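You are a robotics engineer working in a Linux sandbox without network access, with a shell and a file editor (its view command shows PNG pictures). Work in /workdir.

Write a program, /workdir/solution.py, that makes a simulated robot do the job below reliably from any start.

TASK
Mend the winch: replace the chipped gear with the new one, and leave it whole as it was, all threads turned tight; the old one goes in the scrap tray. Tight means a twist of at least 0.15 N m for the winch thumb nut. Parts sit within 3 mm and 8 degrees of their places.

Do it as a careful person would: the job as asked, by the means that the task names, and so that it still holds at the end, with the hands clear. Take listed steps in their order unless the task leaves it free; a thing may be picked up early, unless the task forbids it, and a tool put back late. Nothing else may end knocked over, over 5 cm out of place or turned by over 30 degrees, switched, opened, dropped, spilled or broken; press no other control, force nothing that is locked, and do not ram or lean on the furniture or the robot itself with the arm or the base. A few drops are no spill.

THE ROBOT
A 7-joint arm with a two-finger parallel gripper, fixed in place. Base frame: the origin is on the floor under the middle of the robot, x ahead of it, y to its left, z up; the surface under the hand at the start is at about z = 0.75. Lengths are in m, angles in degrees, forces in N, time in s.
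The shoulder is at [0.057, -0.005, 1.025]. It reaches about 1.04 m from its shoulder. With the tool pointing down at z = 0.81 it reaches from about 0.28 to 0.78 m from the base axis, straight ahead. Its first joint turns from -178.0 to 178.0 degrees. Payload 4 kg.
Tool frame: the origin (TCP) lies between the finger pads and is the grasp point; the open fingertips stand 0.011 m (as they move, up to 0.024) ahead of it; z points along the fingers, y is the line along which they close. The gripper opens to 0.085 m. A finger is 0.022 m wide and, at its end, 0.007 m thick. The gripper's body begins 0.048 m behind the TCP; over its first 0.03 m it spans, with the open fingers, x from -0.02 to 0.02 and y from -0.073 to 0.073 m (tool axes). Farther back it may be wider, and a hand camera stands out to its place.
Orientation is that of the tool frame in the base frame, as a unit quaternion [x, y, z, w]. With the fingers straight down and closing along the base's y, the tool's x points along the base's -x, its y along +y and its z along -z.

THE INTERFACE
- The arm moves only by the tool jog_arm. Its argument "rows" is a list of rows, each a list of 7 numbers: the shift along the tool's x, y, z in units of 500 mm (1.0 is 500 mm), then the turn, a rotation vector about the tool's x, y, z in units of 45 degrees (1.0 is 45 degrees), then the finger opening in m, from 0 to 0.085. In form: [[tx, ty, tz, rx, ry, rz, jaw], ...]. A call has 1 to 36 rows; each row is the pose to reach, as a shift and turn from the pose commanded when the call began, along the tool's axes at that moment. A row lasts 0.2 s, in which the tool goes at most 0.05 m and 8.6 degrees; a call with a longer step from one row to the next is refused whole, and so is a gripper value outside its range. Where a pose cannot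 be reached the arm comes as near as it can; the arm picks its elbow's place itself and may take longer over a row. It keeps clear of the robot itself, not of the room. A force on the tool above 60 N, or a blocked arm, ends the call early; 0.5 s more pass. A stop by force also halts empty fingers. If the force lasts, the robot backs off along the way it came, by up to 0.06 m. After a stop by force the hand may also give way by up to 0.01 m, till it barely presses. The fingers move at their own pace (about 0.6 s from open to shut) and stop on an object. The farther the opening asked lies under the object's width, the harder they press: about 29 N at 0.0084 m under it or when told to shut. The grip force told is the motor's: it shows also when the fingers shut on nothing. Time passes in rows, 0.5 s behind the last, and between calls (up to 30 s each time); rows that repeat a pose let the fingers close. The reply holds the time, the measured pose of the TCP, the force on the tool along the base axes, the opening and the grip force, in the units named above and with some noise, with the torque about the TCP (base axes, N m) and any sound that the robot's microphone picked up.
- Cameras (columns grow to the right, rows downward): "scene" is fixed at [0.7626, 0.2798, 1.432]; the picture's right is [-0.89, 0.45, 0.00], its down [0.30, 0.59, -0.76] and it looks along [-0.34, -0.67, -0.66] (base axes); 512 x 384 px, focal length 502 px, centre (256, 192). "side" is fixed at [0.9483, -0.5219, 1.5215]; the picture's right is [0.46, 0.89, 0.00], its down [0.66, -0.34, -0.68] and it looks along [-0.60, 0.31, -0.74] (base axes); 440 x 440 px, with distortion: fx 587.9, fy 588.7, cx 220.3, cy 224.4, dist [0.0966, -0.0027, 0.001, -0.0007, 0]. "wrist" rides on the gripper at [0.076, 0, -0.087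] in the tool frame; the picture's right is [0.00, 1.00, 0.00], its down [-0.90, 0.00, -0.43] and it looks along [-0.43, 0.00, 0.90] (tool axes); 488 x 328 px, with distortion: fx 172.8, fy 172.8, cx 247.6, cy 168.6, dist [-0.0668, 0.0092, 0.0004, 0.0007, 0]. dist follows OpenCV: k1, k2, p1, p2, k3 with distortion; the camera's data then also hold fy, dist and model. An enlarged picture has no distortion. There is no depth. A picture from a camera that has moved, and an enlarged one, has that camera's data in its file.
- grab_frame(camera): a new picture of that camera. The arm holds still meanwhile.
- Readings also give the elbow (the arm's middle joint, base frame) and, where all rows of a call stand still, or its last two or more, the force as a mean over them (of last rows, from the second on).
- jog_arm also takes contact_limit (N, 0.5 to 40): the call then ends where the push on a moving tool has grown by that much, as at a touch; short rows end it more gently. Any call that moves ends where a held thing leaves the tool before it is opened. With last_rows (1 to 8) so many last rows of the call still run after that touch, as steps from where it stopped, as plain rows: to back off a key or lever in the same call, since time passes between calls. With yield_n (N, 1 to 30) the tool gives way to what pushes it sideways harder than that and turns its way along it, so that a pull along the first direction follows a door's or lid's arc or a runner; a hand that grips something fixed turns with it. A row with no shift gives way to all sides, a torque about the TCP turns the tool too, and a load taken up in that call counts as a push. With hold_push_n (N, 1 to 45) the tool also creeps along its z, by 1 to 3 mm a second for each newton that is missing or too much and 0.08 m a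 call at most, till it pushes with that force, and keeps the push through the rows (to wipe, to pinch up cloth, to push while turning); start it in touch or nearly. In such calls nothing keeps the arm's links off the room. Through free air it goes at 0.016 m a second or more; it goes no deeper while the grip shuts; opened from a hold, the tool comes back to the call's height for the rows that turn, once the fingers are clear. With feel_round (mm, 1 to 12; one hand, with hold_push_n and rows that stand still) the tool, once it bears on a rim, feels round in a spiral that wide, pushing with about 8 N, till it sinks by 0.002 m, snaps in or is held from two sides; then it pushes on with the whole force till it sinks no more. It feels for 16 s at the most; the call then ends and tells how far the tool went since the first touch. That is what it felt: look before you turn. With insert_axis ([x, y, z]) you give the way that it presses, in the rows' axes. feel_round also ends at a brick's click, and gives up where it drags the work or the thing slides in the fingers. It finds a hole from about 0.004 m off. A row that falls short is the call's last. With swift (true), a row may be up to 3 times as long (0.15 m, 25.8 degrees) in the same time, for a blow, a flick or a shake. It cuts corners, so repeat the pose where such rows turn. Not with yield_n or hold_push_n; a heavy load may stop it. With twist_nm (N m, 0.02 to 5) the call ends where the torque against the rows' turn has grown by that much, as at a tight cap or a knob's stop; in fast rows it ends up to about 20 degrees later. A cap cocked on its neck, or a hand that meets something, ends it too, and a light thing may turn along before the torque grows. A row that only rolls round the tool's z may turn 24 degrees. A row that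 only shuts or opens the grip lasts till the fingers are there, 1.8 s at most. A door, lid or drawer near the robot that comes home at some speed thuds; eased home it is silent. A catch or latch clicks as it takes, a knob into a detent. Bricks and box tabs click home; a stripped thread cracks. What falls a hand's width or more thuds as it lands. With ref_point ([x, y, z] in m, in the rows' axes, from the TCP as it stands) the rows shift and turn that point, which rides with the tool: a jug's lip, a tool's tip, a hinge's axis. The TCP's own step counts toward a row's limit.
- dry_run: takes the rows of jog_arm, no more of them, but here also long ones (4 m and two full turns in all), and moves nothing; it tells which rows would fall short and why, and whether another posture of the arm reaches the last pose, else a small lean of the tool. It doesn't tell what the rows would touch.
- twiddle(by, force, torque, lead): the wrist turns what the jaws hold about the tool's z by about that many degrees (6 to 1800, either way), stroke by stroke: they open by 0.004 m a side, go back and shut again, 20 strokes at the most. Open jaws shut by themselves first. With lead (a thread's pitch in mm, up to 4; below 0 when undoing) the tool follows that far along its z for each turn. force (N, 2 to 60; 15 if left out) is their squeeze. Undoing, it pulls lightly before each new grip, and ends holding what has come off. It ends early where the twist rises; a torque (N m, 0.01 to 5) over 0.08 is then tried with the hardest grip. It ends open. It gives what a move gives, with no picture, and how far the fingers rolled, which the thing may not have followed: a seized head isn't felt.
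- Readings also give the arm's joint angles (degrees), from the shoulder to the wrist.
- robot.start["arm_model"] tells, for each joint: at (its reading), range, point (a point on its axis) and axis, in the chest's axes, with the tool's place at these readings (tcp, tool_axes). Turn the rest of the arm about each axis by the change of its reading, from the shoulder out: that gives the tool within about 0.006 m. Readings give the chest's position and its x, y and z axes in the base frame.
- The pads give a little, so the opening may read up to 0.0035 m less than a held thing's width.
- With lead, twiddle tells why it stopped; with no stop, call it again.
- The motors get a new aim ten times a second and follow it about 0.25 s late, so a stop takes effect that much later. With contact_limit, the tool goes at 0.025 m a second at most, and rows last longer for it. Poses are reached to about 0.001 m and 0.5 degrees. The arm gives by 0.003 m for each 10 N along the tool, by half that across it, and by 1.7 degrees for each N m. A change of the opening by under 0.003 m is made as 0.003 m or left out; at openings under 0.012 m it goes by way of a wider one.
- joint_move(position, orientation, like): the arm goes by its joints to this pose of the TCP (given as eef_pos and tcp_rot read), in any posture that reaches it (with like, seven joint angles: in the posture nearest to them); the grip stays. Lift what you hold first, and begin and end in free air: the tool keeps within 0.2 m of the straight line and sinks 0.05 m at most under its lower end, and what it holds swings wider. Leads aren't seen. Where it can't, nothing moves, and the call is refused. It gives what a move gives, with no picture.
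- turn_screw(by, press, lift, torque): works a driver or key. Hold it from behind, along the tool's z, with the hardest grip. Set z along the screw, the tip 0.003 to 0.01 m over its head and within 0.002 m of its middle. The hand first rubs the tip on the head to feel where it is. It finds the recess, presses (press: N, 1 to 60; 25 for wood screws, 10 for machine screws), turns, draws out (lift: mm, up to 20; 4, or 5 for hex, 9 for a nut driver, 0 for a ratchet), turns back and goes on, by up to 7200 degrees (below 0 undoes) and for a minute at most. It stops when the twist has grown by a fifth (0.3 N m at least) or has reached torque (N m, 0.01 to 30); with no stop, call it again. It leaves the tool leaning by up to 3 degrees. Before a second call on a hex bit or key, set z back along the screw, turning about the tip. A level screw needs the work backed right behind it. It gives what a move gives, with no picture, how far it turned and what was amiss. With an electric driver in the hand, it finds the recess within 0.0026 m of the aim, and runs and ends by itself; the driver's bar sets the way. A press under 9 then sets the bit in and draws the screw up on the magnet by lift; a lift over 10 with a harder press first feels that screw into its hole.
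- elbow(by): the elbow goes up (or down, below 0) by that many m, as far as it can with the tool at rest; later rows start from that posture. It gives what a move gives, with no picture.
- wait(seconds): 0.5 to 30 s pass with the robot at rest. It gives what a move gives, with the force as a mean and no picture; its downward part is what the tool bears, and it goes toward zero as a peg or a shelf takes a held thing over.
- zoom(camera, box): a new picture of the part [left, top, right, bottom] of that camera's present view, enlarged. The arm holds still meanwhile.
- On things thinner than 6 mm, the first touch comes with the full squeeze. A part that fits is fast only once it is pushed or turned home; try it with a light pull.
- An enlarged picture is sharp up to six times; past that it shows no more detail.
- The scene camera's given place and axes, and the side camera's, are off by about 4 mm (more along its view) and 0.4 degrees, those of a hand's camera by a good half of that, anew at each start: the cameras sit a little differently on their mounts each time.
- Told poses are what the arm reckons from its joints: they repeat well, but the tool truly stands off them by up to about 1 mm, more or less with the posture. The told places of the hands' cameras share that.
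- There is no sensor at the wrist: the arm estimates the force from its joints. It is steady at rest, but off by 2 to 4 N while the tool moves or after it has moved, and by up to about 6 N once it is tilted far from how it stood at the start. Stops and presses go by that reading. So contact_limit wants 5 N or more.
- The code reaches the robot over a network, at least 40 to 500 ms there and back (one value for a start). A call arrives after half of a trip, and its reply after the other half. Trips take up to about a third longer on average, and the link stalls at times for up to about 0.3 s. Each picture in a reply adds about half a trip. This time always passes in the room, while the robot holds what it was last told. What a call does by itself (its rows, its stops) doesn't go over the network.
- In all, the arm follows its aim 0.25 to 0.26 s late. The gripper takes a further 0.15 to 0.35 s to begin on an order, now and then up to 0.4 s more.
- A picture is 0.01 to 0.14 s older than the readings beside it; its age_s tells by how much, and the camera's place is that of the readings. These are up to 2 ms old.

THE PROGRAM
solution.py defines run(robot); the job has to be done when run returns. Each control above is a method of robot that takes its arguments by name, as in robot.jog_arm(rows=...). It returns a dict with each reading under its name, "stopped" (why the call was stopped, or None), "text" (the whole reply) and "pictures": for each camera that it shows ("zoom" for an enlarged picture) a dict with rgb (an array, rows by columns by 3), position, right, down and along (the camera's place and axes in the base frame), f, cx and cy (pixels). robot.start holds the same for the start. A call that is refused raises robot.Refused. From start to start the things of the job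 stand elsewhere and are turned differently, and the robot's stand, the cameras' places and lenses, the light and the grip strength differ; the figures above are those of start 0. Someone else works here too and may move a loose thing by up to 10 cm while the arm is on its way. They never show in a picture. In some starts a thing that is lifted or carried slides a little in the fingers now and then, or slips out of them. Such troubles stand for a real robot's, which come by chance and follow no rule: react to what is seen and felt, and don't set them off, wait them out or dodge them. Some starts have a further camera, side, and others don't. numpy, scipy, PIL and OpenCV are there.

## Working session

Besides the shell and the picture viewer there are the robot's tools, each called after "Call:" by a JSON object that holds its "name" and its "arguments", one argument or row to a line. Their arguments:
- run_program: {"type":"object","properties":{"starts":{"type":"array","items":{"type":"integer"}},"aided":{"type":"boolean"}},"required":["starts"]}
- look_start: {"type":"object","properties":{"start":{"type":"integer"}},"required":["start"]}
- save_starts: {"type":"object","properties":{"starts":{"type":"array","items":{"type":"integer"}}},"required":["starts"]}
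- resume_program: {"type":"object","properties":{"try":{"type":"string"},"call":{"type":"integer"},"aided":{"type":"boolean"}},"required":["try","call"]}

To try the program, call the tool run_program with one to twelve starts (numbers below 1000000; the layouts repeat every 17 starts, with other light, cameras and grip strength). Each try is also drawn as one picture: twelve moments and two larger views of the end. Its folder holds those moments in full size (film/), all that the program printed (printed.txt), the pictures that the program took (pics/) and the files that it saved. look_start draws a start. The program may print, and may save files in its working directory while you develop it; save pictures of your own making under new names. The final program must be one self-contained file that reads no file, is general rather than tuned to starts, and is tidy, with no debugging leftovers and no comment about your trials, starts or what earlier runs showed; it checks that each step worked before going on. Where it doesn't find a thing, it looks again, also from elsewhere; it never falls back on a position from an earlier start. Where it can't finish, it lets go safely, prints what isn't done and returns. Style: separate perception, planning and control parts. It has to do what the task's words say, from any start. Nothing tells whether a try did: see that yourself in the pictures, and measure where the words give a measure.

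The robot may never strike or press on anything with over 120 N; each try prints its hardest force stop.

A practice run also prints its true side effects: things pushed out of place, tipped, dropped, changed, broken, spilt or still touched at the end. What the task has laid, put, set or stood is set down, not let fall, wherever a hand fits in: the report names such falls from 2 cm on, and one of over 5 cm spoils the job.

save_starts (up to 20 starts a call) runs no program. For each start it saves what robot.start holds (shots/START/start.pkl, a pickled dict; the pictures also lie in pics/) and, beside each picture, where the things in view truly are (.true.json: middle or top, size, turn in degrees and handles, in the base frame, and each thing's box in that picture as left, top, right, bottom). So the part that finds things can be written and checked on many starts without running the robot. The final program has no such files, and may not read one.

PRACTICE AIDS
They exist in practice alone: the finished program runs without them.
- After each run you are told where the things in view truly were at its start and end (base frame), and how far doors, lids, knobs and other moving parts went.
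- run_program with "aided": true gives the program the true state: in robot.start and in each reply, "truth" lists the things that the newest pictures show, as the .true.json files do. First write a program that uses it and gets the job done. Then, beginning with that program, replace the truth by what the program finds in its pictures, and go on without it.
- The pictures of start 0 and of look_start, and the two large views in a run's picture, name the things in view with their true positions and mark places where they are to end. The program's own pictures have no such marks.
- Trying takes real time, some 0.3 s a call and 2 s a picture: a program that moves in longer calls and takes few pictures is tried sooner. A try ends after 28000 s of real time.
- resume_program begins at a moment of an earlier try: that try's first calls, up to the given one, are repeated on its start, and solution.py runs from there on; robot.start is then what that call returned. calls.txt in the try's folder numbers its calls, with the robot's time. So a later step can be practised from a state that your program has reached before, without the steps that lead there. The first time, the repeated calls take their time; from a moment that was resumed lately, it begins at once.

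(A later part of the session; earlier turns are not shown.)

View /workdir/runs/043_start230436/film.png

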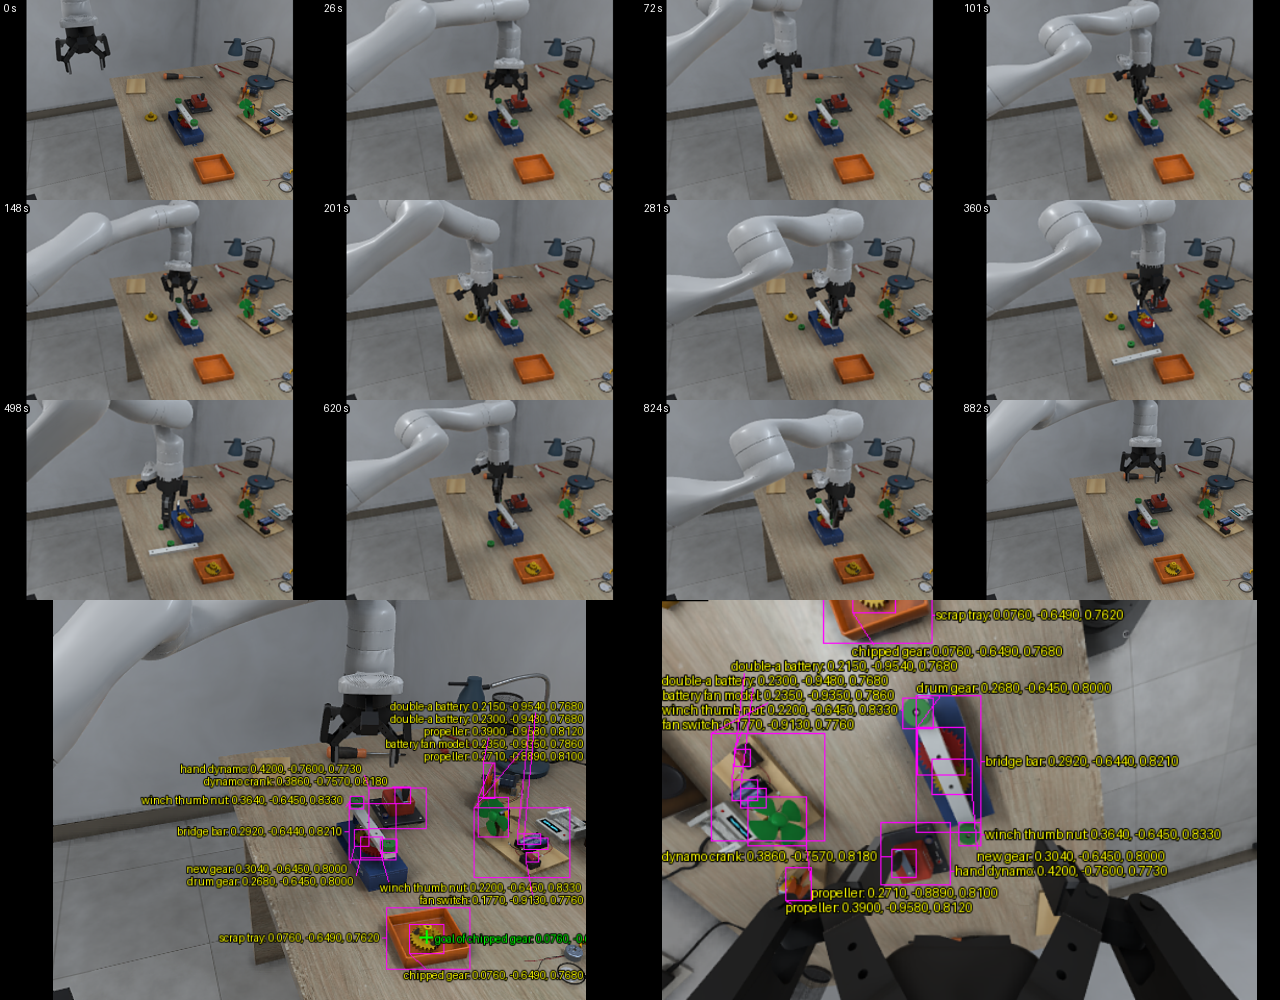

